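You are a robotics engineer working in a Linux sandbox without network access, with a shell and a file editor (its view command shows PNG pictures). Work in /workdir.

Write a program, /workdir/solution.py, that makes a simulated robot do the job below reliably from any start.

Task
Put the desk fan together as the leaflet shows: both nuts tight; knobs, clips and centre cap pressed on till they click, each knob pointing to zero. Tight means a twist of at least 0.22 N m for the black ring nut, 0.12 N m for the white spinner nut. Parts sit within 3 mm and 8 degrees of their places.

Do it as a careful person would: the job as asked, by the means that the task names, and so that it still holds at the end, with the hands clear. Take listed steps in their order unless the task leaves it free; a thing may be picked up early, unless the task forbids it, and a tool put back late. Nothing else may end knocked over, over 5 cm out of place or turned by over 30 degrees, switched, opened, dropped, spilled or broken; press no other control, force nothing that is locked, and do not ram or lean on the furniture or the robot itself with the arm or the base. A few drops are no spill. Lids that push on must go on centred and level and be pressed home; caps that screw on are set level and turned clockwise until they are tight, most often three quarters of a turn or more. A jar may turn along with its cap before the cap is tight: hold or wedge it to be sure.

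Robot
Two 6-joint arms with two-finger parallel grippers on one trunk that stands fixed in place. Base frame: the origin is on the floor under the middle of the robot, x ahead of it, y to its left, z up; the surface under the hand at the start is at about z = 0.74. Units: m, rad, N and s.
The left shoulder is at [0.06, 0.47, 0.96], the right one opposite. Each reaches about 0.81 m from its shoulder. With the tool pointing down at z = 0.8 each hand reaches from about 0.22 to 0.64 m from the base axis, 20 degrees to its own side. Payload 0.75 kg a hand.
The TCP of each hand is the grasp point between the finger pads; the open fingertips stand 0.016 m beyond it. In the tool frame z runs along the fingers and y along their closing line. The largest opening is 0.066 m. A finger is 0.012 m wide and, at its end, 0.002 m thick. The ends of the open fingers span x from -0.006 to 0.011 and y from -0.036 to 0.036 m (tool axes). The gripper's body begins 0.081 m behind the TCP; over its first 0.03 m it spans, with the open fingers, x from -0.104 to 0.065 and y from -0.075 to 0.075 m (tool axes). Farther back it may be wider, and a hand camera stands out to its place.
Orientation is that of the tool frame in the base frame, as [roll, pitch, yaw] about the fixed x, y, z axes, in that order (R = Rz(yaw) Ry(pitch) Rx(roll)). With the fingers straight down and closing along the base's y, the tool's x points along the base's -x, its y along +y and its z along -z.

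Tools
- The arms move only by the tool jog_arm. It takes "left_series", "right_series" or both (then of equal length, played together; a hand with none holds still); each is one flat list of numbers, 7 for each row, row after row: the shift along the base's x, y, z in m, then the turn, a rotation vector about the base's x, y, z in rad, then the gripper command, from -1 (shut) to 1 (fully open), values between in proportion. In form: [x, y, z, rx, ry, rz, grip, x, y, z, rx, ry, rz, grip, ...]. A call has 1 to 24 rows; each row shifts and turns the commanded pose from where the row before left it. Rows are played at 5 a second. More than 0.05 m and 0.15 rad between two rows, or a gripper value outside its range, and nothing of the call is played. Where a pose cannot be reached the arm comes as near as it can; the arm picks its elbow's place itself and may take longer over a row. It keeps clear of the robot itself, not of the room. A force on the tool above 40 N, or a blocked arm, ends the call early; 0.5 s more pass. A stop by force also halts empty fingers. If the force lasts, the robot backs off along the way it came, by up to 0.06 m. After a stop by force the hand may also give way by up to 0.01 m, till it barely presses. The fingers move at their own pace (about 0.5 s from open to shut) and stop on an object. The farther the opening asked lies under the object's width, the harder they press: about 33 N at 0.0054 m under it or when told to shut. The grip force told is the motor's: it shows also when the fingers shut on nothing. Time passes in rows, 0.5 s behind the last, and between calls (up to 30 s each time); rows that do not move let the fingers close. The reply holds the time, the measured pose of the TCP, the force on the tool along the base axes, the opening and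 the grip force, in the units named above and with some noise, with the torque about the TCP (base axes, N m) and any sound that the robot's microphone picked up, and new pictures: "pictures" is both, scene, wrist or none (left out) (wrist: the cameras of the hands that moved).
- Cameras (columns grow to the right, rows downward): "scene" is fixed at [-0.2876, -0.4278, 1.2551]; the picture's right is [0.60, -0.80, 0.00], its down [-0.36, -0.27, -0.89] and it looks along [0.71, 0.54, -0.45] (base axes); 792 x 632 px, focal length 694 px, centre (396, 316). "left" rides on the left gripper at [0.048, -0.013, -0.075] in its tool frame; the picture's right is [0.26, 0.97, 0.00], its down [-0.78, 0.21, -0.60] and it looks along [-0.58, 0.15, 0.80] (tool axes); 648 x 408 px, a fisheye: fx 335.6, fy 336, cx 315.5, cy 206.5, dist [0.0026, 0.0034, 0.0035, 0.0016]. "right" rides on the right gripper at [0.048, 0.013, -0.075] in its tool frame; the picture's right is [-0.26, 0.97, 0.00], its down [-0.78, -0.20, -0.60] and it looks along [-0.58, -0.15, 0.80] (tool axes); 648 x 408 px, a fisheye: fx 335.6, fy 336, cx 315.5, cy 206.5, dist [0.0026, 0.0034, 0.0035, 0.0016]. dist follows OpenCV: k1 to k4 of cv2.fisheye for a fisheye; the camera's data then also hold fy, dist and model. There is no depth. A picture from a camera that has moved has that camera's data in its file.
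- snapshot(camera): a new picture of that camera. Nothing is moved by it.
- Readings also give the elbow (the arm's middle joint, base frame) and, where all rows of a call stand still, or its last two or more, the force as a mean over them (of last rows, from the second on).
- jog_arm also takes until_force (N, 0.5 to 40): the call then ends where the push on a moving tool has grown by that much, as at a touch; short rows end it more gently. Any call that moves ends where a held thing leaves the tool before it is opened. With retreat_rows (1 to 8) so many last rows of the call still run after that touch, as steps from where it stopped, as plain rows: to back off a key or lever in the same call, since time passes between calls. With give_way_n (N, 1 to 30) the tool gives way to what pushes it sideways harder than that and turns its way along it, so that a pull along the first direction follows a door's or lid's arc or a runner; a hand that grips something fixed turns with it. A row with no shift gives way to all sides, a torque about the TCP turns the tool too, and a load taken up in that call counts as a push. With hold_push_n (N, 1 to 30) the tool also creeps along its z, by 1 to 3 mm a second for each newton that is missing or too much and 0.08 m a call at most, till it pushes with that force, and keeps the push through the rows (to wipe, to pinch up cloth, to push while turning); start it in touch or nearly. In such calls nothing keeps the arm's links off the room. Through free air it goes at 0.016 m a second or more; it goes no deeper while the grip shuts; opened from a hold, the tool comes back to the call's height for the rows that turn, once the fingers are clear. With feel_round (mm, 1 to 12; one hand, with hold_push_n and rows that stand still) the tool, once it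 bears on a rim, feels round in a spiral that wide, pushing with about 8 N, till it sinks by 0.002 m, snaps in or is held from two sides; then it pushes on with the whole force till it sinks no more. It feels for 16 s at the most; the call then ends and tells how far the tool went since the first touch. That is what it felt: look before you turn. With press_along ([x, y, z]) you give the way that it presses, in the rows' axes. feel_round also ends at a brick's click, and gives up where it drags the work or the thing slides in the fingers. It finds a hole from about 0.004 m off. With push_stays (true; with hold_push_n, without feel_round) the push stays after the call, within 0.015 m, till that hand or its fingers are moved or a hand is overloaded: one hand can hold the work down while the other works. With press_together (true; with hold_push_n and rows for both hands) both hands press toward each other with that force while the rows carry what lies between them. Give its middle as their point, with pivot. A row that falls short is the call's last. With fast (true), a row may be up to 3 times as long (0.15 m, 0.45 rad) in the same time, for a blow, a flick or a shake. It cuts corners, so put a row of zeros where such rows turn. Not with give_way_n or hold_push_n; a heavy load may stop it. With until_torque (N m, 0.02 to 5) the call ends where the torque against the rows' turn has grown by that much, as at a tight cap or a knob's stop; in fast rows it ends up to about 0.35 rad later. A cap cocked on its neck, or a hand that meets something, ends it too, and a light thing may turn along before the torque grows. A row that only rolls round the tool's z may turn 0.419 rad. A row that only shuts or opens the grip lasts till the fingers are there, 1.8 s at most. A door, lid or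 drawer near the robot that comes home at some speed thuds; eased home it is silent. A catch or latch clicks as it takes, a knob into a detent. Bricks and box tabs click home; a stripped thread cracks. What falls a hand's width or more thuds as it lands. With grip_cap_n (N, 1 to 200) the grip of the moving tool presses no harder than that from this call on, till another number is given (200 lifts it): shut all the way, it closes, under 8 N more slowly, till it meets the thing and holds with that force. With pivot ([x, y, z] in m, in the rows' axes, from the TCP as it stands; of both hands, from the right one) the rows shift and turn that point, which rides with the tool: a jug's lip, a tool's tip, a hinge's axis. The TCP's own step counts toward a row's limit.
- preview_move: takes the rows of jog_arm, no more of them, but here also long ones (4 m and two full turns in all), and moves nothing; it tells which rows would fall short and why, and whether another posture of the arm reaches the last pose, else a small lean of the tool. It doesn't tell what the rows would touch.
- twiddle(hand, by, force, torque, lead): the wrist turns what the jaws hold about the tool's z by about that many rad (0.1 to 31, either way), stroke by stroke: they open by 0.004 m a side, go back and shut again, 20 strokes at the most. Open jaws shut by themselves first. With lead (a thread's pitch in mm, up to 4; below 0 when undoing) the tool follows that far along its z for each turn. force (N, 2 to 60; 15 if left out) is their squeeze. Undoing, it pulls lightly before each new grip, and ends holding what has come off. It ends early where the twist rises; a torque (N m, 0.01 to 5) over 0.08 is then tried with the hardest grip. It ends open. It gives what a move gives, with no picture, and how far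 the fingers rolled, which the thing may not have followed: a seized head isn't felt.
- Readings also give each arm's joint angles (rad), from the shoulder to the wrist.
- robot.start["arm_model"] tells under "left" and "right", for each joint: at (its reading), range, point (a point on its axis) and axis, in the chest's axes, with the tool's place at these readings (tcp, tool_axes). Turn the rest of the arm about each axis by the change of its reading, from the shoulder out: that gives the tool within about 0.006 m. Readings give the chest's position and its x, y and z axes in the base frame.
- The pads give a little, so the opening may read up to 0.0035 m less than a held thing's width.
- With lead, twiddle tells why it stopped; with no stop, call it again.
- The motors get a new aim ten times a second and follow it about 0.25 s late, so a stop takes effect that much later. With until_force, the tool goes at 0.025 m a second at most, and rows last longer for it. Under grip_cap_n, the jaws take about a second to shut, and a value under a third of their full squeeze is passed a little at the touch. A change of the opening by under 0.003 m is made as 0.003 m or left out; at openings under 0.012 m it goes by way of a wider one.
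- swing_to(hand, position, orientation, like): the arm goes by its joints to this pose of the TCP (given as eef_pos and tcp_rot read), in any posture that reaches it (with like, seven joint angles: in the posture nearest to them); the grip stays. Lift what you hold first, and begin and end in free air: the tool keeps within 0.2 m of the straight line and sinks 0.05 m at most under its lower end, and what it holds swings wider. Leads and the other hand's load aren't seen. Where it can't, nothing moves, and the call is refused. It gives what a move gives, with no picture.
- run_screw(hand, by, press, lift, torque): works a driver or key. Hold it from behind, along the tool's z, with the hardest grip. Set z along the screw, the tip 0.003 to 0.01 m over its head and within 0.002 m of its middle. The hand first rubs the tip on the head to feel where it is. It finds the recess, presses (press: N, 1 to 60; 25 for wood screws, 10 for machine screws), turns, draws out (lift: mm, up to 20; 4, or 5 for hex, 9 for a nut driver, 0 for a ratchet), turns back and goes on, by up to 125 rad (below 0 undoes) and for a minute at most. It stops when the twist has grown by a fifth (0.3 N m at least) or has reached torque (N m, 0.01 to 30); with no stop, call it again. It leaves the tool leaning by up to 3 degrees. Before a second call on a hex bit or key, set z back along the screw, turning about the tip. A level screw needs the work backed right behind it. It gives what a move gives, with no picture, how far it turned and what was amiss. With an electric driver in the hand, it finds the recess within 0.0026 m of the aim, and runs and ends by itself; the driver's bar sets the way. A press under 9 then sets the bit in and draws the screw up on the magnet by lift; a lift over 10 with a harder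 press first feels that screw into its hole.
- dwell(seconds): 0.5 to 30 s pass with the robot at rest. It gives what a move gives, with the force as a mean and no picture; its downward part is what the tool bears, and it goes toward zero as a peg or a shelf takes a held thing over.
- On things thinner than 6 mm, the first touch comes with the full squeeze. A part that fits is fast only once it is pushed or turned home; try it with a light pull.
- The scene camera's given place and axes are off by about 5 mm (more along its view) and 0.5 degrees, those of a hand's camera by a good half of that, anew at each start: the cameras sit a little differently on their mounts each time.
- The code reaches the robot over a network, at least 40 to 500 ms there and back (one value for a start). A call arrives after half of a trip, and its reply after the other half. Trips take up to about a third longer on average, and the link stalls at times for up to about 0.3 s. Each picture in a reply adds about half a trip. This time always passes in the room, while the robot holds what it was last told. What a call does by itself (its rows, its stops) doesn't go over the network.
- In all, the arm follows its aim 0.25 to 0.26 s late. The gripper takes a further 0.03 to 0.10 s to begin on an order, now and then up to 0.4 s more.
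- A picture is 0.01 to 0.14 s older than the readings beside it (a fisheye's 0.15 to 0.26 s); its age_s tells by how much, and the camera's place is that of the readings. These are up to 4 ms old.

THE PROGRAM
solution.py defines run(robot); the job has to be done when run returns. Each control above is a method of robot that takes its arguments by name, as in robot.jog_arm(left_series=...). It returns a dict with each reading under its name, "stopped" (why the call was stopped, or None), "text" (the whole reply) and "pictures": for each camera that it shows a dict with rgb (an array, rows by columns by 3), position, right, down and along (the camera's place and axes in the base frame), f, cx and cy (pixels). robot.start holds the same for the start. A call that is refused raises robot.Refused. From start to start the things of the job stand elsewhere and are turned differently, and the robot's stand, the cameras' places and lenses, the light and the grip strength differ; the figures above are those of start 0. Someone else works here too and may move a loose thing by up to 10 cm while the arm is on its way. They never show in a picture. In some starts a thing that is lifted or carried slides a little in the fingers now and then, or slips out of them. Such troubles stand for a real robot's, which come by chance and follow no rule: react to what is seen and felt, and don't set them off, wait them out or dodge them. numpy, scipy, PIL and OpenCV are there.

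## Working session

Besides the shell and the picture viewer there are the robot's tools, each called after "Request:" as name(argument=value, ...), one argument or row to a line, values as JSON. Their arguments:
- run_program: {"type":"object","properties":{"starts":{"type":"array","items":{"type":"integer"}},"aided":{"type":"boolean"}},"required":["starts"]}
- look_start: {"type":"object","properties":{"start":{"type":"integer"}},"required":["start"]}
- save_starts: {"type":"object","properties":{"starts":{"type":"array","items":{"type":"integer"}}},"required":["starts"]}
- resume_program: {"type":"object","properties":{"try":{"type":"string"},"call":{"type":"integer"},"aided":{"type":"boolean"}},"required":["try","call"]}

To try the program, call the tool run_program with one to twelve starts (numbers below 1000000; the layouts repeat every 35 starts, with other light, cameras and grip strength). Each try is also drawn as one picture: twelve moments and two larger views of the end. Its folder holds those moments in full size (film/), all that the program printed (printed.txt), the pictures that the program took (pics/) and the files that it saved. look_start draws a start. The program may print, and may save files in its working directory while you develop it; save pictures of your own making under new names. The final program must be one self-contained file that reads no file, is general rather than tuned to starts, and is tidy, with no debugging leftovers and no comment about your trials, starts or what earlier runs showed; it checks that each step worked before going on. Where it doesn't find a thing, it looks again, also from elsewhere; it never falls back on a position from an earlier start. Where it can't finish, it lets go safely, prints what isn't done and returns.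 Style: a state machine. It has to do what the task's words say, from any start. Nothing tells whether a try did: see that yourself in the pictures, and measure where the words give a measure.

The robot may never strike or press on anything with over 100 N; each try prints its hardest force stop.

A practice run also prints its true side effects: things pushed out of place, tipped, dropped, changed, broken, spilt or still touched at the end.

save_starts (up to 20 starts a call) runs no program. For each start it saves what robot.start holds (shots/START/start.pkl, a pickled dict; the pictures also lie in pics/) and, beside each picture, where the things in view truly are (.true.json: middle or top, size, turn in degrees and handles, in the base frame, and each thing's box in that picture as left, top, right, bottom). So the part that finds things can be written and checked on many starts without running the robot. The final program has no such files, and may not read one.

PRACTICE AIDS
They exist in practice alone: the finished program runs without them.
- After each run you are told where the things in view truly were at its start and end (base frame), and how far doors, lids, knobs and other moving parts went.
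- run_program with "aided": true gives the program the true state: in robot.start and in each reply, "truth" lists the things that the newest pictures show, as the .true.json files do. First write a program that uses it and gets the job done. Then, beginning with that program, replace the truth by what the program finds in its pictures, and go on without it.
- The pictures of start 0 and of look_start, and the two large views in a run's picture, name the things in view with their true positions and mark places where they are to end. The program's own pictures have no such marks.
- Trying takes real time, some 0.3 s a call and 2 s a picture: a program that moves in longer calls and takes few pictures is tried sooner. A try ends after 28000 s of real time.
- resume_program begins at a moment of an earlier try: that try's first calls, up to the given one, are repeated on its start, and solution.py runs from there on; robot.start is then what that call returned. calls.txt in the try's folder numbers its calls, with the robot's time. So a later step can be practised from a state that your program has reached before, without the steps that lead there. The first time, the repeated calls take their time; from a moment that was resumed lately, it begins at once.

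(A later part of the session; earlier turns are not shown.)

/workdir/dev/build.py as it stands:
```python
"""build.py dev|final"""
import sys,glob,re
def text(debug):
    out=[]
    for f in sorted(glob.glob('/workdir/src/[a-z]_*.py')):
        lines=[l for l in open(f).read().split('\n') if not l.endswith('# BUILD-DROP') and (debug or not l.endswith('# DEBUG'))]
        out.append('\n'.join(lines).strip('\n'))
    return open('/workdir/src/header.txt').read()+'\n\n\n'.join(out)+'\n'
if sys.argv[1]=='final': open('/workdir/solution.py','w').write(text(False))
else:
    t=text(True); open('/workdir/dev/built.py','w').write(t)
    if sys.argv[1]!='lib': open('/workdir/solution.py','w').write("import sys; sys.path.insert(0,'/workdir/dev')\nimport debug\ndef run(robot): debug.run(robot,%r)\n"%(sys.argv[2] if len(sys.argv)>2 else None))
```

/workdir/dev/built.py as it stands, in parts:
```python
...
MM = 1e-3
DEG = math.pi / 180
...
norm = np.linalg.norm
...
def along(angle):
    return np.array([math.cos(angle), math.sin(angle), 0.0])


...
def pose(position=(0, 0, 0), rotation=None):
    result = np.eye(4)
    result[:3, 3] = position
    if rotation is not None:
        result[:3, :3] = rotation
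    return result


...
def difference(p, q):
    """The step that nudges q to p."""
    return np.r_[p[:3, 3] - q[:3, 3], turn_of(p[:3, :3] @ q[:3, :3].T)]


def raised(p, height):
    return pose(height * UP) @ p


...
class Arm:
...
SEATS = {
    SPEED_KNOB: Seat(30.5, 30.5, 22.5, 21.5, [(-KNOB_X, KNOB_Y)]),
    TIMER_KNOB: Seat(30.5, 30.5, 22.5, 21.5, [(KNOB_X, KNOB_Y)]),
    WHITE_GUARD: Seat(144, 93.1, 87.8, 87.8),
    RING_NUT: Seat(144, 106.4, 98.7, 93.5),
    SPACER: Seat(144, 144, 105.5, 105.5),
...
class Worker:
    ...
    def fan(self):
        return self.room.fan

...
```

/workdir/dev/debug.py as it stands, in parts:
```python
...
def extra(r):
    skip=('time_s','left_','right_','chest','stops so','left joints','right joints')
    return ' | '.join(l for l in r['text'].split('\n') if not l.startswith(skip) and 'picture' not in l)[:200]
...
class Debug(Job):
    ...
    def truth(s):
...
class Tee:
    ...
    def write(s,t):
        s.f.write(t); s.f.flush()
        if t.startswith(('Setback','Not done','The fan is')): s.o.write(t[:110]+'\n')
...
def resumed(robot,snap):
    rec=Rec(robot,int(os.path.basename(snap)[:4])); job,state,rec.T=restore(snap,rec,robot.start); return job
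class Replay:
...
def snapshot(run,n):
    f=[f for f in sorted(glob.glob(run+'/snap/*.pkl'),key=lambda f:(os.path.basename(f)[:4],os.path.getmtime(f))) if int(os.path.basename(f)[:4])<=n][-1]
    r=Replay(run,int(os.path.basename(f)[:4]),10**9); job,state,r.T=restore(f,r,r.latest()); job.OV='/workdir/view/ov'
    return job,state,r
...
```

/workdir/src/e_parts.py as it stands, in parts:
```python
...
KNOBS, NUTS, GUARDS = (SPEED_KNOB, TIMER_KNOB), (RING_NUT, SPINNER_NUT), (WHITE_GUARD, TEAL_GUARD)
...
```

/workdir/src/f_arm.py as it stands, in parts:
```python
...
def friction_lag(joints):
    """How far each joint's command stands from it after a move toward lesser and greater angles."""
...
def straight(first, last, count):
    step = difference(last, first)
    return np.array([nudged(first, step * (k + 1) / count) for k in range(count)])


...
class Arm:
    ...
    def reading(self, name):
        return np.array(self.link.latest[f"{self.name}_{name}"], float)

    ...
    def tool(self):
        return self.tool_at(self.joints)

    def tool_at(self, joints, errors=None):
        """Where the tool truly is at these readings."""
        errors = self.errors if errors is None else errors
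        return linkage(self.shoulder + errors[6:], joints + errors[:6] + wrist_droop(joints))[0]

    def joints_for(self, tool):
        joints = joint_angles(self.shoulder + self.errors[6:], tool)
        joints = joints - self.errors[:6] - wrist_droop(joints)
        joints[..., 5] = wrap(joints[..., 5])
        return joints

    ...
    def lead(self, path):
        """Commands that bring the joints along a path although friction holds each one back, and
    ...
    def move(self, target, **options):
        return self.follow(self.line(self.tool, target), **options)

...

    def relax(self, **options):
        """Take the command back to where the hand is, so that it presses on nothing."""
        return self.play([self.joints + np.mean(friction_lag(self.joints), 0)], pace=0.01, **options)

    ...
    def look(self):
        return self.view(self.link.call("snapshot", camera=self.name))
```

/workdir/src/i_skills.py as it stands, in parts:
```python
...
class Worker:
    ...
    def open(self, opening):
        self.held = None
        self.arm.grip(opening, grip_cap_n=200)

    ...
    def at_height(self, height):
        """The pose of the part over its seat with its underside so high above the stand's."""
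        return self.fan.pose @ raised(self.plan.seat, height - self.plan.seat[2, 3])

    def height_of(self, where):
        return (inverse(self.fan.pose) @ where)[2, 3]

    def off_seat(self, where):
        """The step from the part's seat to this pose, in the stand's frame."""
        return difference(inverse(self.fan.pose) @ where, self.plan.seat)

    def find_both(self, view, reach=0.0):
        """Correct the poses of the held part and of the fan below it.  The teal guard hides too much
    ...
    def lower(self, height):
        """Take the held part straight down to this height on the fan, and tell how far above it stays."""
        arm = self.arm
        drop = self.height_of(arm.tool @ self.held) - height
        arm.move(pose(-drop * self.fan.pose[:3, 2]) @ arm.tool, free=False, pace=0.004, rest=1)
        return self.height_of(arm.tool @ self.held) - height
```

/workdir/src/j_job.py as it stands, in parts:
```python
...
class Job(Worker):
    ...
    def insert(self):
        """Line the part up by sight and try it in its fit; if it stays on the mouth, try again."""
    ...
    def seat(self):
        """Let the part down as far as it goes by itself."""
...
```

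```bash
cd /workdir && cut -c1-185 runs/037_start24/log.txt | sed -n 346,512p | grep -v "== insert\|== offer\|== choose\|held sup\|  bear\|== press"
```

```text
[779] == put_down t=1551 cpu=64
[785]   loose sup 0.92/62 d [  1.4  -1.3  -0.7  -0.4  -0.7 -36.5] at [ 402.8 -177.1  748. ] yaw -0 tilt 0 TRUE [ 406. -177.  754.] yaw -150.0 tilt 0
   PLAN clip right at [ 402.9 -177.1] lean -0 cost 0.8 MOUNT [59.6 59.6]
[785] == approach t=1563 cpu=66
[786]   loose sup 0.95/62 d [  4.    0.1  -2.4   0.4  -0.2 -36. ] at [ 406.8 -177.   745.6] yaw 0 tilt 0 TRUE [ 406. -177.  754.] yaw -150.0 tilt 0
[787]   loose sup 0.93/62 d [ -1.5  -1.3   2.4  -0.2   0.3 -36. ] at [ 405.3 -178.3  748. ] yaw 0 tilt 0 TRUE [ 406. -177.  754.] yaw -150.0 tilt 0
[787] == take t=1575 cpu=67
[790]   shut [ 2.8 -0.8 21.4] F=[2.2 1.2 7.5] gap=12.2 
[793]   fan sup 0.68/114 d [ 0.  -2.3 -0.7 -0.4 -0.  -0.1] part-seat [-1.5  1.3 23.  -4.4 -6.3  0.7] TRUE-seat [-3.1  1.3 23.7] yaw 0 tilt 1
[800]   fan sup 0.68/69 d [-0.2  0.3  0.5  0.1  0.2 -0.5] part-seat [-1.4  1.  10.2 -0.6  0.4  0.7] TRUE-seat [-1.1 -0.7 11.7] yaw 0 tilt 7
[806]   aimed [-0.4  0.2  3.1  6.4  6.1  5.7] F=[ 3.3  3.9 -2.4] gap=12.2 TRUE-seat [-0.1 -1.7 11.7] yaw 0 tilt 8
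[808]   probed -2.3 F=[12.4 12.  10.1] gap=12.2 TRUE-seat [0.8 0.4 0.7] yaw 0 tilt 6
[809]   fan sup 0.71/40 d [-0.6  0.4 -0.   0.   0.2 -0.1] part-seat [-0.4  0.9 -0.3  0.5 -0.1  0.4] TRUE-seat [0.8 0.4 0.7] yaw 0 tilt 6
[810]   seated -1.8 F=[12.4 12.  10.1] gap=12.2 TRUE-seat [0.8 0.4 0.7] yaw 0 tilt 6
[814] !! heard: snap
[816] == inspect t=1620 cpu=68
[817]   fan sup 0.53/133 d [-0.6 -0.6 -0.3 -0.   0.1  0.3]  
[817]   on fan sup 0.75/42 d [ 0.2  0.5  0.2 -0.2 -0.3  0. ]  TRUE-seat [-0.2  0.4 -0.3] yaw 0 tilt 0
   PLAN clip right at [ 340.5 -107.7] lean 48 cost 2.4 FERRY [ 381.7 -152. ]
[817] == approach t=1622 cpu=69
[818]   loose sup 0.96/62 d [   2.3    5.8  -14.1 -171.7   52.5   -0.1] at [ 342.9 -101.8  745.9] yaw -0 tilt 0 TRUE [ 342. -105.  754.] yaw -62.0 tilt 0
   PLAN clip right at [ 342.9 -101.8] lean -30 cost 1.5 FERRY [ 376. -152.]
[818] == approach t=1628 cpu=71
[819]   loose sup 0.97/62 d [  2.9  -3.1   0.4  -0.1  -0.1 -26. ] at [ 345.8 -105.   746.2] yaw 0 tilt 0 TRUE [312. -57. 883.] yaw -107.0 tilt 0
[820]   loose sup 0.93/62 d [  -5.2   -3.    13.2   40.4 -175.1    0.4] at [ 340.5 -108.   759.4] yaw 113 tilt 180 TRUE [ 342. -105.  754.] yaw -62.0 tilt 0
   PLAN clip right at [ 340.5 -108. ] lean 48 cost 2.8 FERRY [ 381.7 -152. ]
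[820] == approach t=1640 cpu=73
[822]   loose sup 0.96/62 d [  2.2   5.9 -13.4 -95.2 152.3  -0.3] at [ 342.8 -102.1  746. ] yaw 0 tilt 0 TRUE [ 342. -105.  754.] yaw -62.0 tilt 0
   PLAN clip right at [ 342.7 -102.1] lean -30 cost 1.5 FERRY [ 376. -152.]
[822] == approach t=1648 cpu=76
[823]   loose sup 0.95/62 d [  1.   -2.8   0.    0.4   0.1 -24. ] at [ 343.7 -104.9  746.1] yaw -0 tilt 0 TRUE [312. -57. 883.] yaw -107.0 tilt 0
[824]   loose sup 0.95/62 d [ -3.1  -3.    1.6  -0.7   0.6 -24. ] at [ 340.6 -107.9  747.7] yaw 0 tilt 1 TRUE [ 342. -105.  754.] yaw -62.0 tilt 0
[824] == take t=1660 cpu=77
[834]   shut [-2.6 -0.5 20.1] F=[-4.2 -2.8  1.9] gap=11.8 
[835] == put_down t=1678 cpu=77
[841]   loose sup 0.89/62 d [  0.2  -0.1  -0.7  -0.7  -0.4 -67.9] at [ 378.1 -151.7  748.1] yaw 0 tilt 1 TRUE [ 379. -149.  754.] yaw -18.0 tilt 0
   PLAN clip right at [ 378.1 -151.6] lean 20 cost 2.3 MOUNT [-59.6  59.6]
[841] == approach t=1689 cpu=79
[842]   loose sup 0.97/62 d [  1.8   6.   -2.5   0.3  -0.7 -68. ] at [ 379.9 -145.7  745.5] yaw 0 tilt 0 TRUE [ 379. -149.  754.] yaw -18.0 tilt 0
[843]   loose sup 0.89/62 d [ -2.   -2.6   2.    0.1   0.1 -68. ] at [ 377.8 -148.3  747.5] yaw -0 tilt 0 TRUE [ 379. -149.  754.] yaw -18.0 tilt 0
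[843] == take t=1700 cpu=80
[848]   shut [ 5.6  1.  20.2] F=[-5.  -4.9  2.5] gap=11.8 
[850]   fan sup 0.69/34 d [ 1.6  0.2  0.3 -0.   0.2 -0.7] part-seat [-4.6  4.  19.1 -0.3 -0.2  0.9] TRUE-seat [-7.6  2.4 19.7] yaw 0 tilt 1
[853]   fan sup 0.73/20 d [ 0.   0.1 -0.7 -0.1  0.  -0.1] part-seat [-0.3 -1.  12.4  0.1 -0.1 -0.1] TRUE-seat [-2.6 -1.6 12.7] yaw 0 tilt 1
[861]   aimed [ 0.1  0.2  7.6  4.6 -1.7  4.1] F=[ 8.5 12.7 -2.1] gap=11.8 TRUE-seat [-1.6 -0.6 15.7] yaw 0 tilt 3
[863]   probed 2.5 F=[11.6 17.6  0.4] gap=11.8 TRUE-seat [-1.6 -0.6  4.7] yaw 0 tilt 3
[864]   fan sup 0.00/0 d [ 0.  0.  0. -0. -0. -0.] part-seat [ 0.8  0.5  5.1  0.7 -0.4  0.3] TRUE-seat [-1.6 -0.6  4.7] yaw 0 tilt 3
[868]   seated 10.5 F=[3.9 5.9 2.6] gap=11.8 TRUE-seat [ 1.4  3.4 11.7] yaw 0 tilt 5
[875] == inspect t=1752 cpu=81
[876]   fan sup 0.00/0 d [-0.2  0.2  0.1 -0.  -0.  -0.2]  
[876]   on fan sup 0.85/62 d [ 1.5  0.9  0.9 -0.   0.3  0. ]  TRUE-seat [-0.6  0.4  0.7] yaw 0 tilt 0
[876] == tap t=1754 cpu=81
[889] !! heard: snap
[893] == inspect t=1782 cpu=81
[894]   fan sup 0.00/0 d [ 0. -0.  0. -0.  0.  0.]  
[894]   on fan sup 0.79/35 d [ 0.6  0.6  0.8  0.3  0.5 -0. ]  TRUE-seat [-1.6  0.4 -0.3] yaw 0 tilt 0
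   PLAN centre cap right at [ 329.1 -252.9] lean 10 cost 0.5 MOUNT [0. 0.]
[894] == approach t=1784 cpu=82
[895] !! stopped in row 21 (right hand): the arm was blocked; the commanded pose is now the measured one
Setback in step 'approach': stopped in row 21 (right hand): the arm was blocked; the commanded pose is now the measured one
[895] == recover t=1791 cpu=82
   PLAN centre cap right at [ 329.1 -252.9] lean 10 cost 0.5 MOUNT [0. 0.]
[897] == approach t=1794 cpu=83
[898]   loose sup 0.83/180 d [-1.7  1.1 -0.4 -0.1  0.3  0. ] at [ 327.4 -251.8  747.6] yaw 0 tilt 0 TRUE [ 329. -252.  755.] yaw 24.0 tilt 0
[899]   loose sup 0.84/180 d [ 0.5  0.5 -0.5 -0.  -0.1 -0. ] at [ 327.9 -251.3  747.1] yaw 0 tilt 0 TRUE [ 329. -252.  755.] yaw 24.0 tilt 0
[899] == take t=1797 cpu=84
[901] !! stopped in row 22 (right hand): the arm was blocked; the commanded pose is now the measured one
Setback in step 'take': stopped in row 22 (right hand): the arm was blocked; the commanded pose is now the measured one
[901] == recover t=1804 cpu=84
   PLAN centre cap right at [ 327.9 -251.3] lean 10 cost 0.5 MOUNT [0. 0.]
[903] == approach t=1807 cpu=86
[904]   loose sup 0.87/164 d [-0.6 -0.7  0.3 -0.1  0.1 -0. ] at [ 327.3 -252.   747.4] yaw 0 tilt 0 TRUE [ 329. -252.  755.] yaw 24.0 tilt 0
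[905]   loose sup 0.88/164 d [ 0.3  0.1 -0.1 -0.   0.  -0. ] at [ 327.6 -251.9  747.3] yaw 0 tilt 0 TRUE [ 329. -252.  755.] yaw 24.0 tilt 0
[905] == take t=1812 cpu=87
[907] !! stopped in row 22 (right hand): the arm was blocked; the commanded pose is now the measured one
Setback in step 'take': stopped in row 22 (right hand): the arm was blocked; the commanded pose is now the measured one
[907] == recover t=1819 cpu=87
[909] == survey t=1822 cpu=87
[919] !! stopped in row 14 (right hand): the arm was blocked; the commanded pose is now the measured one
Setback in step 'survey': stopped in row 14 (right hand): the arm was blocked; the commanded pose is now the measured one
[919] == recover t=1850 cpu=87
[921] == survey t=1853 cpu=87
[931] !! stopped in row 16 (right hand): the arm was blocked; the commanded pose is now the measured one
Setback in step 'survey': stopped in row 16 (right hand): the arm was blocked; the commanded pose is now the measured one
[931] == recover t=1883 cpu=88
[933] == survey t=1885 cpu=88
[944] !! stopped in row 23 (right hand): the arm was blocked; the commanded pose is now the measured one
Setback in step 'survey': stopped in row 23 (right hand): the arm was blocked; the commanded pose is now the measured one
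[944] == recover t=1920 cpu=88
[947] == survey t=1924 cpu=88
[949] !! stopped in row 13 (right hand): the arm was blocked; the commanded pose is now the measured one
Setback in step 'survey': stopped in row 13 (right hand): the arm was blocked; the commanded pose is now the measured one
[949] == recover t=1932 cpu=88
[951] == survey t=1934 cpu=88
[961] !! stopped in row 15 (right hand): the arm was blocked; the commanded pose is now the measured one
Setback in step 'survey': stopped in row 15 (right hand): the arm was blocked; the commanded pose is now the measured one
[961] == recover t=1964 cpu=89
[963] == survey t=1967 cpu=89
[988]   fan sup 0.75/348 d [ 0.6 -1.5 -0.5 -0.3  0.2  0.9]  
   stand [363.    8.1] -82 things cen(328,-255) 13
   PLAN centre cap right at [ 328. -255.] lean 10 cost 0.5 MOUNT [0. 0.]
[992] == approach t=2067 cpu=95
[993]   loose sup 0.80/180 d [-1.4  3.3  0.2 -0.1  0.3 -0. ] at [ 326.7 -251.7  747.7] yaw -0 tilt 0 TRUE [ 329. -252.  755.] yaw 24.0 tilt 0
[994]   loose sup 0.87/180 d [ 0.  -0.1  0.9 -0.2  0.2  0. ] at [ 326.7 -251.9  748.6] yaw 0 tilt 1 TRUE [ 329. -252.  755.] yaw 24.0 tilt 0
[994] == take t=2078 cpu=95
[1003]   shut [ 4.3 -0.6 19.3] F=[0.4 0.8 6.2] gap=36.9 
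[1005]   fan sup 0.94/40 d [-0.6  0.8 -0.1 -0.2 -0.1  0.2] part-seat [ 0.7 -0.1 20.2 -0.1  0.2 -0. ] TRUE-seat [-0.9 -0.3 19.5] yaw 0 tilt 1
[1009]   fan sup 0.91/42 d [ 0.4 -0.4 -0.5 -0.2 -0.1  0. ] part-seat [-0.5  0.5 13.6 -0.5  0.2 -0. ] TRUE-seat [-1.9  0.7 12.5] yaw 0 tilt 1
[1012]   aimed [ 0.   0.2  2.6 -8.8  1.3 -1. ] F=[-1.2 -2.6  0.6] gap=36.9 TRUE-seat [-1.9  0.7 11.5] yaw 0 tilt 1
[1014]   probed 1.4 F=[1.4 1.4 3.4] gap=36.9 TRUE-seat [-0.9  0.7  4.5] yaw 0 tilt 1
[1015]   fan sup 0.92/42 d [ 0.2 -0.3  0.3 -0.2 -0.1 -0.2] part-seat [0.6 0.2 5.4 0.4 0.  0.4] TRUE-seat [-0.9  0.7  4.5] yaw 0 tilt 1
[1017]   seated 0.9 F=[-0.2  0.7  2.9] gap=36.9 TRUE-seat [-0.9  0.7  1.5] yaw 0 tilt 1
[1019] !! heard: snap
[1021] == inspect t=2118 cpu=96
[1022]   fan sup 0.90/36 d [-0.1 -0.1  0.3 -0.1 -0.  -0.3]  
[1022]   on fan sup 0.85/147 d [ 0.4 -0.5  0.2 -0.   0.7 -0. ]  TRUE-seat [-0.9 -0.3 -0.5] yaw 0 tilt 0
[1022] == finish t=2120 cpu=96
The fan is put together.
```

View /workdir/runs/037_start24/ov/0767.jpg

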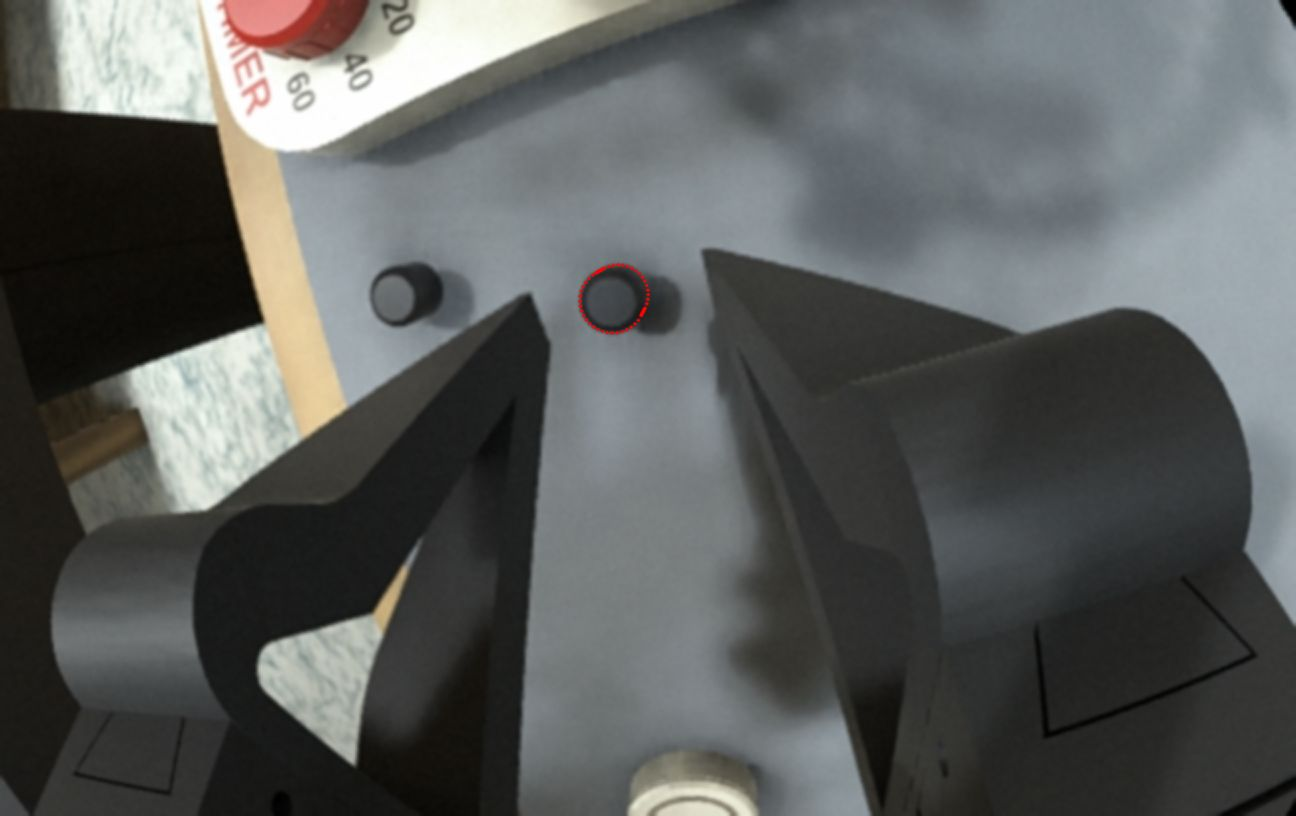

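```bash
cd /workdir && python - <<'E'
import sys; sys.path.insert(0,'dev')
import debug
from debug import *
np.set_printoptions(precision=3,suppress=True,linewidth=220)
r=debug.Replay('runs/037_start24',163,10**9)
sh=np.array([0.06,-0.47,0.96])
for n in list(range(849,874))+list(range(893,910))+[917,918,919,920]:
    e=r.R[n]; d=e[3]
    if 'right_eef_pos' in d:
        rows=np.array(e[2].get('right_series',[0]*7)).reshape(-1,7)
        print(n,len(rows),rows[:,:6].sum(0)*[1e3,1e3,1e3,1,1,1],d['right_eef_pos'],d['right_joint angles'],'STOP' if d['stopped'] else '',debug.extra(d)[:60])
print(r.R[901][3]['text'])
E
```

```text
849 5 [ 1.944  1.212 40.817  0.009 -0.014 -0.001] [0.3787, -0.1455, 0.7961] [0.679, 0.496, 0.0, 1.861, 0.475, 0.606, -1.232]  
850 20 [ 19.667 222.455 110.243   0.015   0.029  -0.698] [0.4041, 0.085, 0.9182] [1.033, 0.99, 0.0, 0.483, -0.061, 1.306, 0.195]  
851 4 [ 5.837 -2.009 15.649  0.035 -0.011 -0.017] [0.41, 0.0781, 0.9087] [1.018, 0.949, 0.0, 0.593, -0.052, 1.23, 0.206]  
852 4 [ -1.858   2.11  -17.33   -0.031   0.006   0.011] [0.4088, 0.0804, 0.9106] [1.025, 0.967, 0.0, 0.552, -0.063, 1.258, 0.204]  
854 3 [-0.481  1.164 -1.858  0.     0.006  0.   ] [0.4089, 0.0821, 0.9094] [1.026, 0.979, 0.0, 0.531, -0.063, 1.267, 0.204]  
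855 3 [ 1.375 -1.151  0.006 -0.006 -0.007 -0.001] [0.4088, 0.0821, 0.9093] [1.026, 0.979, 0.0, 0.532, -0.063, 1.267, 0.204]  
856 3 [ 0.334 -0.425 -0.04  -0.002 -0.002 -0.   ] [0.4101, 0.081, 0.9092] [1.026, 0.99, 0.0, 0.51, -0.073, 1.283, 0.204]  
857 3 [-1.542  0.947 -0.123  0.005  0.008  0.001] [0.41, 0.0815, 0.904] [1.025, 0.991, 0.0, 0.525, -0.065, 1.269, 0.204]  
858 3 [-1.81  -1.254 15.711  0.016 -0.004  0.   ] [0.4069, 0.0799, 0.9072] [1.025, 0.979, 0.0, 0.536, -0.059, 1.278, 0.202]  
859 4 [  3.999   2.11  -16.505  -0.006   0.004  -0.003] [0.4087, 0.0836, 0.9056] [1.025, 0.983, 0.0, 0.539, -0.058, 1.251, 0.202]  
860 4 [ 0.926 -1.704 24.644  0.019 -0.019 -0.002] [0.4092, 0.0815, 0.9136] [1.023, 0.976, 0.0, 0.527, -0.058, 1.274, 0.199]  
862 6 [ -0.334  -0.132 -16.085  -0.004   0.003   0.001] [0.4097, 0.0817, 0.9025] [1.023, 0.96, 0.0, 0.595, -0.058, 1.211, 0.199]  
865 5 [-0.094  0.099 -9.635 -0.002  0.001  0.002] [0.4101, 0.0815, 0.9033] [1.023, 0.958, 0.0, 0.595, -0.063, 1.211, 0.204]  
866 5 [ 0.013  0.029 -0.195  0.    -0.     0.   ] [0.4112, 0.0827, 0.9068] [1.023, 0.958, 0.0, 0.586, -0.063, 1.213, 0.206]  
867 7 [ 0.885  1.497  2.028  0.01  -0.003 -0.005] [0.4122, 0.0847, 0.9094] [1.023, 0.963, 0.0, 0.572, -0.063, 1.21, 0.206]  
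869 5 [ -1.695  -1.053 -14.09   -0.03    0.018   0.002] [0.4118, 0.084, 0.9055] [1.023, 0.974, 0.0, 0.56, -0.061, 1.223, 0.206]  
870 5 [ -2.373  -3.381 -14.019  -0.031   0.022  -0.001] [0.4118, 0.0842, 0.9054] [1.023, 0.976, 0.0, 0.557, -0.063, 1.225, 0.206]  
871 5 [ -2.079  -2.655 -10.193  -0.021   0.015  -0.001] [0.4117, 0.0841, 0.9054] [1.023, 0.984, 0.0, 0.539, -0.063, 1.241, 0.206]  
872 5 [-2.194 -2.921 -9.818 -0.026  0.018 -0.001] [0.4117, 0.0841, 0.9052] [1.023, 0.988, 0.0, 0.532, -0.061, 1.246, 0.206]  
873 5 [ -2.219  -3.068 -10.001  -0.021   0.015  -0.001] [0.4096, 0.0807, 0.897] [1.021, 1.012, 0.0, 0.501, -0.056, 1.288, 0.202]  
893 3 [0. 0. 0. 0. 0. 0.] [0.4024, 0.0815, 0.9109] [1.026, 1.18, 0.0, 0.115, -0.033, 1.541, 0.18]  
894 4 [-0.014 -0.105 -6.377 -0.012  0.005  0.006] [0.403, 0.0811, 0.9086] [1.026, 1.178, 0.0, 0.124, -0.04, 1.536, 0.18]  
895 21 [ -72.448 -358.011  -54.513   -0.42    -0.001    1.268] [0.4831, -0.157, 0.9754] [0.639, 1.103, 0.0, 0.021, -0.005, 2.213, -1.464] STOP stopped in row 21 (right hand): the arm was blocked; the com
896 2 [ 0.48   0.356 14.084  0.019 -0.026  0.   ] [0.4845, -0.1558, 0.9794] [0.639, 1.08, 0.0, 0.052, -0.007, 2.19, -1.464]  
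897 3 [0. 0. 0. 0. 0. 0.] [0.4847, -0.156, 0.9795] [0.639, 1.079, 0.0, 0.058, -0.007, 2.189, -1.464]  
898 16 [-149.272 -118.726 -117.703    0.131   -0.169    0.047] [0.4841, -0.1563, 0.99] [0.639, 1.058, 0.0, 0.058, -0.005, 2.19, -1.464]  right hand out of reach, approached as far as the arm can: r
899 19 [-118.292  -58.908 -144.516    0.191    0.026   -0.251] [0.4849, -0.156, 0.9907] [0.637, 1.033, 0.0, 0.106, -0.005, 2.166, -1.464]  right hand out of reach, approached as far as the arm can: r
900 23 [-20.087 -27.591  28.938  -0.084  -0.026  -0.043] [0.4855, -0.1557, 0.9927] [0.637, 1.0, 0.0, 0.166, -0.005, 2.135, -1.464]  right hand out of reach, approached as far as the arm can: r
901 22 [-104.777  -62.354 -157.582    0.15    -0.025   -0.145] [0.4816, -0.1567, 0.9918] [0.637, 1.068, 0.0, 0.031, 0.007, 2.211, -1.449] STOP stopped in row 22 (right hand): the arm was blocked; the com
902 2 [ 0.107  0.079 13.913  0.019 -0.025 -0.   ] [0.4816, -0.1567, 0.9918] [0.637, 1.068, 0.0, 0.031, 0.007, 2.211, -1.449]  right hand out of reach, approached as far as the arm can: r
903 3 [0. 0. 0. 0. 0. 0.] [0.4816, -0.1567, 0.9919] [0.637, 1.068, 0.0, 0.031, 0.007, 2.211, -1.449]  
904 17 [-147.885 -117.818 -134.819    0.105   -0.156    0.066] [0.4818, -0.1563, 0.9907] [0.637, 1.058, 0.0, 0.058, 0.007, 2.199, -1.449]  right hand out of reach, approached as far as the arm can: r
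905 19 [-117.391  -59.632 -144.382    0.194    0.022   -0.248] [0.4825, -0.1559, 0.9897] [0.637, 1.047, 0.0, 0.084, 0.007, 2.185, -1.449]  right hand out of reach, approached as far as the arm can: r
906 23 [-20.229 -27.697  28.923  -0.085  -0.024  -0.04 ] [0.4824, -0.1563, 0.9906] [0.637, 1.016, 0.0, 0.147, 0.007, 2.157, -1.45]  right hand out of reach, approached as far as the arm can: r
907 22 [-103.385  -62.814 -156.754    0.149   -0.036   -0.139] [0.4807, -0.155, 0.9862] [0.637, 1.079, 0.0, 0.031, 0.019, 2.211, -1.429] STOP stopped in row 22 (right hand): the arm was blocked; the com
908 2 [ 0.243  0.179 13.975  0.019 -0.025  0.   ] [0.4807, -0.155, 0.9863] [0.637, 1.079, 0.0, 0.031, 0.019, 2.211, -1.429]  right hand out of reach, approached as far as the arm can: r
909 3 [0. 0. 0. 0. 0. 0.] [0.4807, -0.155, 0.9864] [0.637, 1.079, 0.0, 0.03, 0.019, 2.211, -1.429]  
917 1 [0. 0. 0. 0. 0. 0.] [0.4806, -0.1551, 0.9869] [0.637, 1.08, 0.0, 0.026, 0.021, 2.213, -1.429]  
918 14 [271.806  63.368   2.784  -0.036   0.155  -0.003] [0.4824, -0.1538, 0.9768] [0.637, 1.056, 0.0, 0.113, 0.021, 2.168, -1.429]  right hand out of reach, approached as far as the arm can: r
919 14 [-281.279  -63.279  -23.187    0.036   -0.155    0.003] [0.3974, -0.0718, 1.0269] [0.876, 1.0, 0.0, 0.033, -0.026, 2.211, -1.22] STOP stopped in row 14 (right hand): the arm was blocked; the com
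920 2 [-0.485 -0.582 13.495  0.024 -0.02  -0.   ] [0.3974, -0.0718, 1.0268] [0.876, 1.002, 0.0, 0.031, -0.026, 2.211, -1.22]  right hand out of reach, approached as far as the arm can: r
time_s: 1804.5
left_eef_pos: [0.2721, 0.4183, 1.0173]
left_tcp_rot: [-3.112, -0.019, -3.104]
left_contact_force: [-0.9, 0.3, -0.7]
left_torque: [-0.02, 0.01, -0.02]
left_finger_gap: 0.0228
left_gripper_force: 0.0
left_joint angles: [0.208, -0.45, 0.0, 2.152, 0.035, 1.452, 0.241]
left_elbow: [-0.0151, 0.486, 1.2561]
right_eef_pos: [0.4816, -0.1567, 0.9918]
right_tcp_rot: [2.972, -0.014, -1.051]
right_contact_force: [3.6, 2.4, 1.9]
right_torque: [0.02, -0.08, -0.01]
right_finger_gap: 0.0521
right_gripper_force: 0.0
right_joint angles: [0.637, 1.068, 0.0, 0.031, 0.007, 2.211, -1.449]
right_elbow: [0.2938, -0.2971, 1.0521]
right joints allow a turn about the tool's z of: [0.0, 0.0]
chest position: [-0.0001, 0.0001, 0.96]
chest axes: [[1.0, 0.0, 0.0], [0.0, 1.0, 0.0], [0.0, 0.0, 1.0]]
stops so far: 2
stopped in row 22 (right hand): the arm was blocked; the commanded pose is now the measured one
```

```bash
cd /workdir && cat > dev/t_settle.py <<'E'
import sys; sys.path.insert(0,'/workdir/dev')
import debug
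from debug import *
run,a,b=sys.argv[1],int(sys.argv[2]),int(sys.argv[3])
job,state,r=debug.snapshot(run,a); r.until=b
for k in('note','seen','enter','planned'): setattr(Debug,k,lambda *a,**k:None)
f0=Arm.follow
def follow(s,path,free=True,**o):
    q=s.joints; T=s.tool; ah=s.aim-q; aims,ways=s.lead(path); rep=f0(s,path,free,**o); q2=s.joints
    print(r.n,'want',(path[-1]-q)*1e3,'got',(q2-q)*1e3,'ahead',(aims[-1]-q2)*1e3,'xyz err',(s.tool-s.tool_at(path[-1]))[:3,3]*1e3)
    return rep
Arm.follow=follow
s0=Arm.settle
def settle(s,*a,**k):
    print('settle',np.array(friction_lag(s.joints)[0])*1e3,np.array(friction_lag(s.joints)[1])*1e3,'q',np.round(s.joints,2).tolist()); s0(s,*a,**k)
Arm.settle=settle
try: job.run(getattr(job,state))
except Replay.End as e: print(e)
E
python dev/t_settle.py runs/037_start24 180 193; python dev/t_settle.py runs/037_start24 271 282;  python dev/t_settle.py runs/037_start24 713 724
```

```text
settle [ -2.  -33.5 -17.   -3.   -3.2  -2.4] [ 2.  -4.4 -3.   3.   3.2  2.4] q [-0.91, 0.48, 1.27, -0.03, 1.4, -1.05]
181 want [  -2.4   46.7  104.5    5.3 -152.6   -4. ] got [  -2.5   50.    96.7   12.1 -146.9   -8.2] ahead [-1.9 -7.8  5.1 -3.9 -8.9  1.8] xyz err [1.6 0.  0.6]
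182 want [ 0.   0.   0.  -6.9  3.7  4.2] got [ -0.4   0.    8.7 -10.   -0.9   7.9] ahead [-1.6 -6.1 -7.4  0.   7.8 -1.4] xyz err [-1.6  0.8 -2.5]
183 want [ 0.5 -3.3 -0.9  3.1 -4.7 -3.8] got [-0.5 -6.3  4.2  6.5 -7.4 -5.6] ahead [ -1.1 -30.5 -11.6  -0.4  -0.5  -0.6] xyz err [-0.3  0.7 -0. ]
settle [ -2.  -33.4 -16.6  -3.   -3.2  -2.4] [ 2.  -4.4 -2.6  3.   3.2  2.4] q [-0.91, 0.52, 1.38, -0.02, 1.25, -1.06]
185 want [  9.4   5.2  -5.7 -12.7   0.2  38.2] got [ 11.2   5.8  -0.8 -18.8  -1.4  44.3] ahead [  0.2  -5.1 -21.5   3.1  -0.5  -3.7] xyz err [-0.9  0.8 -1.7]
186 want [-1.8 -0.7 -4.9  6.1  1.5 -6.1] got [-0.2  2.9 -5.4  4.4  3.5 -1.7] ahead [ -3.6  -7.6 -16.2   4.7   1.2  -6.8] xyz err [ 0.1  0.7 -1.6]
187 want [-1.6 -3.5  0.5  1.7 -2.  -4.4] got [-3.2 -1.4 -2.7  6.4 -3.3 -6.3] ahead [ -0.4 -35.6 -13.7  -1.7  -1.9  -0.5] xyz err [ 0.7 -0.8 -0.1]
188 want [ 0.   0.   0.  -1.6  4.9 -0.7] got [-0.5 -2.6 -2.8 -2.7  1.1 -1.8] ahead [ -0.7 -32.  -10.8  -1.9   7.    0.3] xyz err [ 0.7 -1.7  2.1]
189 want [ 2.1  0.5  6.  -2.   0.2  3.7] got [ 0.4 -0.6  6.7 -2.   4.4  2.1] ahead [  3.7 -31.4  -3.3  -3.    0.7   3.9] xyz err [-1.2  0.3  0.3]
190 want [ 0.   0.   0.   3.3 -4.5 -1.3] got [ 0.2 -0.9  2.3  1.   0.3 -3.1] ahead [  2.7 -30.4  -5.3   5.2  -8.   -0.5] xyz err [-1.2  1.  -0.2]
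191 want [ 0.   0.   0.   1.9 -7.5  2.1] got [-0.2 -0.9  1.1  7.4 -2.1 -1.6] ahead [  2.6 -29.5  -6.4  -2.5  -8.7   6.1] xyz err [-0.1  1.6  0.1]
diverged at 192: jog_arm vs snapshot
settle [ -2.  -35.8 -16.1  -3.   -3.2  -2.4] [ 2.  -4.6 -2.1  3.   3.2  2.4] q [-0.19, 0.76, 1.28, -0.03, 1.12, -0.05]
272 want [ -3.2  44.7   1.2  -1.2 -41.9  -4.3] got [ -5.9  46.8  -5.7   0.8 -48.3  -6.8] ahead [  0.7  -6.7 -16.1  -4.4   3.1   0.1] xyz err [ 3.  -1.7  0.7]
273 want [ 0.   0.   0.   5.9 16.5 -4. ] got [-0.   5.6 -6.1  9.  18.1 -2.7] ahead [ -0.6 -11.2  -9.9  -0.2   1.7  -3.7] xyz err [ 0.9  0.4 -1.3]
274 want [ 0.   0.   0.  -3.2  3.9 -1.3] got [-0.1  1.  -0.7 -6.2  6.2  0.6] ahead [ -0.6 -12.2  -9.3   0.    0.8  -4.3] xyz err [-0.5 -0.5 -0.4]
275 want [ 0.   0.   0.   3.3 -2.2 -2.2] got [-0.2  2.8 -5.9  2.9 -5.8 -1.4] ahead [ -0.4 -15.1  -3.4   3.3   0.4  -3.1] xyz err [ 2.1 -0.6  0.1]
276 want [ 0.   0.   0.   0.9 11.2 -1.1] got [ 0.5  0.2  0.3  6.6 15.9 -4.8] ahead [ -0.8 -15.2  -3.7  -3.4  -1.5   2.1] xyz err [-0.8  1.4 -0.1]
277 want [ 0.   0.   0.  -7.  -5.4  4.8] got [-0.4  1.5 -0.8 -3.9 -8.9  0.6] ahead [ -0.5 -16.7  -2.9  -6.1   0.3   6.6] xyz err [ 0.8  0.2 -0.6]
278 want [ 0.   0.   0.  -2.1  3.6  3.4] got [-0.5 -0.6  3.9  0.9  0.8  2.1] ahead [ -0.  -16.1  -6.9  -5.9   6.    3.7] xyz err [-0.6  0.4 -0.7]
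279 want [  3.3   9.5  17.9 -11.3 -43.9   8.1] got [  1.7  18.    7.5 -10.  -30.9  12.2] ahead [  3.6 -13.    8.6  -4.3 -16.2  -1.7] xyz err [-0.7 -0.5 -1.7]
settle [ -2.  -36.  -15.8  -3.   -3.2  -2.4] [ 2.  -4.6 -1.8  3.   3.2  2.4] q [-0.2, 0.83, 1.27, -0.03, 1.06, -0.06]
280 want [  1.6  -8.4  10.4  -1.3 -13.   -4.1] got [ 1.5 -0.8  1.3 -4.6 -3.9 -5.1] ahead [  2.1 -43.5   7.3   0.3 -12.3  -1.4] xyz err [-0.2 -0.6 -1.6]
281 want [ 0.1 -7.6  9.1  3.3 -9.1  1. ] got [  0.   -8.4  14.7   5.3 -17.   -0.1] ahead [  2.  -35.   -7.5   1.1   4.7  -1.8] xyz err [-0.2  0.4 -1. ]
end
settle [ -2.  -30.7 -16.6  -3.   -3.2  -2.4] [ 2.  -4.3 -2.6  3.   3.2  2.4] q [1.04, 0.38, 1.54, -0.05, 1.02, 0.25]
714 want [  0.1  11.1  10.2  12.4 -20.9  -6. ] got [  1.   12.3   7.8  17.7 -21.   -4.8] ahead [ 0.6 -5.6 -0.1 -2.4 -3.1 -3.6] xyz err [-0.8  1.3  0.1]
715 want [ 0.   0.   0.  -7.6  3.2  0.5] got [  1.2   1.1   5.1 -10.5   0.3   1.2] ahead [-0.7 -6.  -6.4 -0.1  6.1 -4.2] xyz err [-0.6 -0.8 -2. ]
716 want [ 0.   0.   0.  -0.5 -5.1  2.1] got [ 1.  -0.   0.2 -1.2 -4.1  0.6] ahead [-1.7 -6.  -6.6 -0.4 -4.2  3.8] xyz err [-0.5 -0.  -0.1]
settle [ -2.  -30.8 -16.5  -3.   -3.2  -2.4] [ 2.  -4.3 -2.5  3.   3.2  2.4] q [1.05, 0.4, 1.55, -0.04, 1.0, 0.25]
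718 want [ -5.   -2.8  -1.    9.2   2.4 -11. ] got [-0.1 -8.1  8.1  6.4  0.7 -3.5] ahead [ -7.  -25.5 -14.7   5.9   4.9  -9.9] xyz err [-2.8 -0.9 -0.2]
719 want [  0.    0.    0.  -10.4 -10.2   3. ] got [-4.  -0.4 -0.3 -7.8 -8.9 -0.8] ahead [ -0.5 -27.6 -14.4  -5.6  -4.5   6.2] xyz err [ 1.2 -0.9  0.2]
720 want [ 0.   0.   0.   7.8 -0.9 -4.2] got [ 0.2 -0.  -0.5 10.  -4.7 -2.5] ahead [ -0.7 -27.6 -13.9   0.8   0.9  -4.2] xyz err [0.1 1.  0.3]
721 want [ 0.   0.   0.  -2.6  4.6 -1.5] got [-0.  -0.6  0.3 -0.6  0.6 -6.5] ahead [ -0.7 -27.  -14.2  -5.    7.1   2.7] xyz err [0.1 0.8 0.4]
722 want [ 0.   0.   0.  -2.   3.7  5.1] got [-0.5  0.5 -0.4 -5.1  0.9  9.2] ahead [ -0.2 -27.4 -13.8   0.1   6.   -1.8] xyz err [1.  0.2 0. ]
723 want [ 0.   0.   0.   4.3  3.3 -5.1] got [ -0.3  -1.    0.6   5.6   4.6 -10.1] ahead [  0.  -26.4 -14.3   1.8   1.9   2.6] xyz err [-0.3 -0.3  0.3]
diverged at 724: jog_arm vs snapshot
```

```bash
cd /workdir && python - <<'E'
def sub(f,a,b,n=1):
    s=open('src/'+f).read(); assert s.count(a)>=1,(f,a); open('src/'+f,'w').write(s.replace(a,b) if n==0 else s.replace(a,b,n))
sub('f_arm.py','''    def relax(self''','''    def stir(self, shift, held, radius, turns):
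        """Shift the tool while the wrist takes the held frame round in small circles."""
        path = self.joints_for(straight(self.tool, pose(shift) @ self.tool, 6 * turns))
        rates = self.rates(self.joints, held)[[0, 1, 5], 3:]
        path[:-1, 3:] += [np.linalg.solve(rates, radius * along(k * 60 * DEG)) for k in range(len(path) - 1)]
        return self.follow(path, free=False, pace=0.005, rest=1)

    def relax(self''')
E
python dev/build.py lib
cat > dev/x_stir.py <<'E'
import sys; sys.path.insert(0,'/workdir/dev')
from debug import *
def trial(robot,snap,configs,reps):
    j=resumed(robot,snap); a=j.arm; seat=SEATS[j.kind]; j.seen=lambda *a:None
    lever=0.12 if j.kind in GUARDS else 0.02; res={c:[] for c in configs}
    for rep in range(reps):
        for c in configs:
            radius,turns,depth=c
            try:
                a.settle(j.at_height(seat.mouth+8*MM),j.held,2*MM,3*MM,lever); j.find_both(a.look())
                a.settle(j.at_height(seat.mouth+3*MM),j.held,1.0*MM,1.5*MM,lever); m=j.off_seat(a.tool@j.held)
                drop=j.height_of(a.tool@j.held)-seat.mouth+depth*MM
                if radius: a.stir(-drop*j.fan.pose[:3,2],j.held,radius*MM,turns)
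                else: j.lower(seat.mouth-depth*MM)
                F=a.reading('contact_force')[2]; h0=j.held; j.find_both(a.look()); e=j.off_seat(a.tool@j.held)
                ok=e[2]<seat.mouth-seat.end-2.5*MM
                res[c].append(f"{'OK' if ok else '--'}({m[0]*1e3:.1f},{m[1]*1e3:.1f}|{(e[2]-seat.mouth+seat.end)*1e3:.1f},F{F:.0f},t{norm(difference(j.held,h0)[3:])/DEG:.0f})")
                a.move(raised(a.tool,14*MM),free=False,pace=.005,rest=1); j.find_both(a.look())
            except Setback as s: res[c].append(str(s)[:30]); a.move(raised(a.tool,10*MM),free=False,pace=.005,rest=1)
    for c in configs: print(c,*res[c])
    print(j.truth())
E
cat > solution.py <<'E'
import sys; sys.path.insert(0,'/workdir/dev')
from x_stir import *
def run(robot): trial(robot,'/workdir/runs/037_start24/snap/0180_insert.pkl',[(0,0,5),(1.0,4,5),(1.6,4,5),(2.3,4,5)],7)
E
```

```text
(no output)
```

Request:
resume_program(
  try="runs/037_start24",
  call=180,
  aided=true,
)

```text
start 24: the program ran to its end; ended at 979 s after 284 calls; force stops 0; side effects: df rear is still touched; picture: runs/038_start24/film.png
truly, at the start (base frame, m): desk fan stand middle [0.477, 0.057, 0.82], turned -90.0 degrees; small white guard middle [0.554, 0.227, 0.772], turned 176.0 degrees; hub spacer middle [0.297, 0.185, 0.752], turned -97.0 degrees; small orange propeller middle [0.341, 0.354, 0.758], turned 61.0 degrees; small teal guard middle [0.478, -0.245, 0.77], turned -6.0 degrees; black speed knob middle [0.59, -0.01, 0.756], turned -152.0 degrees; red timer knob middle [0.332, -0.313, 0.756], turned -63.0 degrees; black ring nut middle [0.563, 0.362, 0.753], turned -2.0 degrees; white spinner nut middle [0.472, 0.455, 0.752], turned 17.0 degrees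; rim clip middle [0.298, -0.093, 0.754], turned 169.0 degrees; rim clip middle [0.333, 0.179, 0.754], turned -149.0 degrees; rim clip middle [0.342, -0.105, 0.754], turned -62.0 degrees; rim clip middle [0.298, -0.162, 0.754], turned -155.0 degrees; centre cap middle [0.329, -0.252, 0.755], turned 24.0 degrees; grey work board middle [0.444, 0.057, 0.744], turned -90.0 degrees
truly, at the end (base frame, m): desk fan stand middle [0.338, 0.006, 0.82], turned -85.0 degrees; small white guard middle [0.357, 0.01, 0.876], turned -176.0 degrees; hub spacer middle [0.297, 0.184, 0.752], turned -97.0 degrees; small orange propeller middle [0.341, 0.354, 0.758], turned 61.0 degrees; small teal guard middle [0.478, -0.245, 0.77], turned -6.0 degrees; black speed knob middle [0.291, 0.034, 0.777], turned -84.0 degrees; red timer knob middle [0.297, -0.03, 0.777], turned -85.0 degrees; black ring nut middle [0.563, 0.362, 0.753], turned -2.0 degrees; white spinner nut middle [0.472, 0.455, 0.752], turned 15.0 degrees; rim clip middle [0.298, -0.094, 0.754], turned 169.0 degrees; rim clip middle [0.333, 0.179, 0.754], turned -149.0 degrees; rim clip middle [0.342, -0.105, 0.754], turned -62.0 degrees; rim clip middle [0.298, -0.163, 0.754], turned -155.0 degrees; centre cap middle [0.329, -0.252, 0.755], turned 24.0 degrees; grey work board middle [0.444, 0.057, 0.744], turned -90.0 degrees; leaflet middle [0.786, -0.012, 0.873], turned -82.0 degrees
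(0, 0, 5) OK(-0.1,-0.2|-3.6,F2,t0) --(-0.1,0.8|0.2,F5,t2) OK(0.2,0.4|-3.6,F2,t0) --(-0.5,-0.2|0.3,F5,t3) OK(0.2,-0.1|-4.2,F4,t3) OK(-0.6,0.3|-3.7,F3,t1) --(-0.1,0.1|-2.4,F3,t1)
(1.0, 4, 5) OK(-0.8,0.5|-4.0,F3,t3) --(0.3,-0.0|0.2,F5,t2) OK(0.6,0.1|-4.1,F3,t4) --(-0.7,-0.4|-0.0,F4,t2) OK(-0.4,-0.3|-3.2,F1,t2) --(-0.9,-0.3|0.0,F5,t3) OK(-0.3,0.6|-4.4,F2,t2)
(1.6, 4, 5) --(-0.8,0.0|-0.0,F5,t3) OK(0.1,0.9|-4.6,F1,t2) --(-0.5,0.1|-0.1,F4,t6) --(0.6,0.7|0.5,F3,t3) OK(0.3,-0.8|-4.0,F3,t3) --(-0.6,-0.4|0.3,F3,t3) --(-0.6,-0.4|0.9,F3,t5)
(2.3, 4, 5) --(-0.6,-0.4|-0.0,F2,t3) OK(-0.4,0.6|-3.1,F1,t2) --(-0.3,-0.7|-1.2,F2,t3) OK(-0.2,0.5|-4.1,F0,t3) OK(-0.1,0.9|-3.7,F4,t2) OK(-0.5,0.2|-3.6,F1,t3) --(-0.4,-0.3|-0.4,F4,t4)
TRUE-seat [-2.9  2.1 15.7] yaw -1 tilt 1
```

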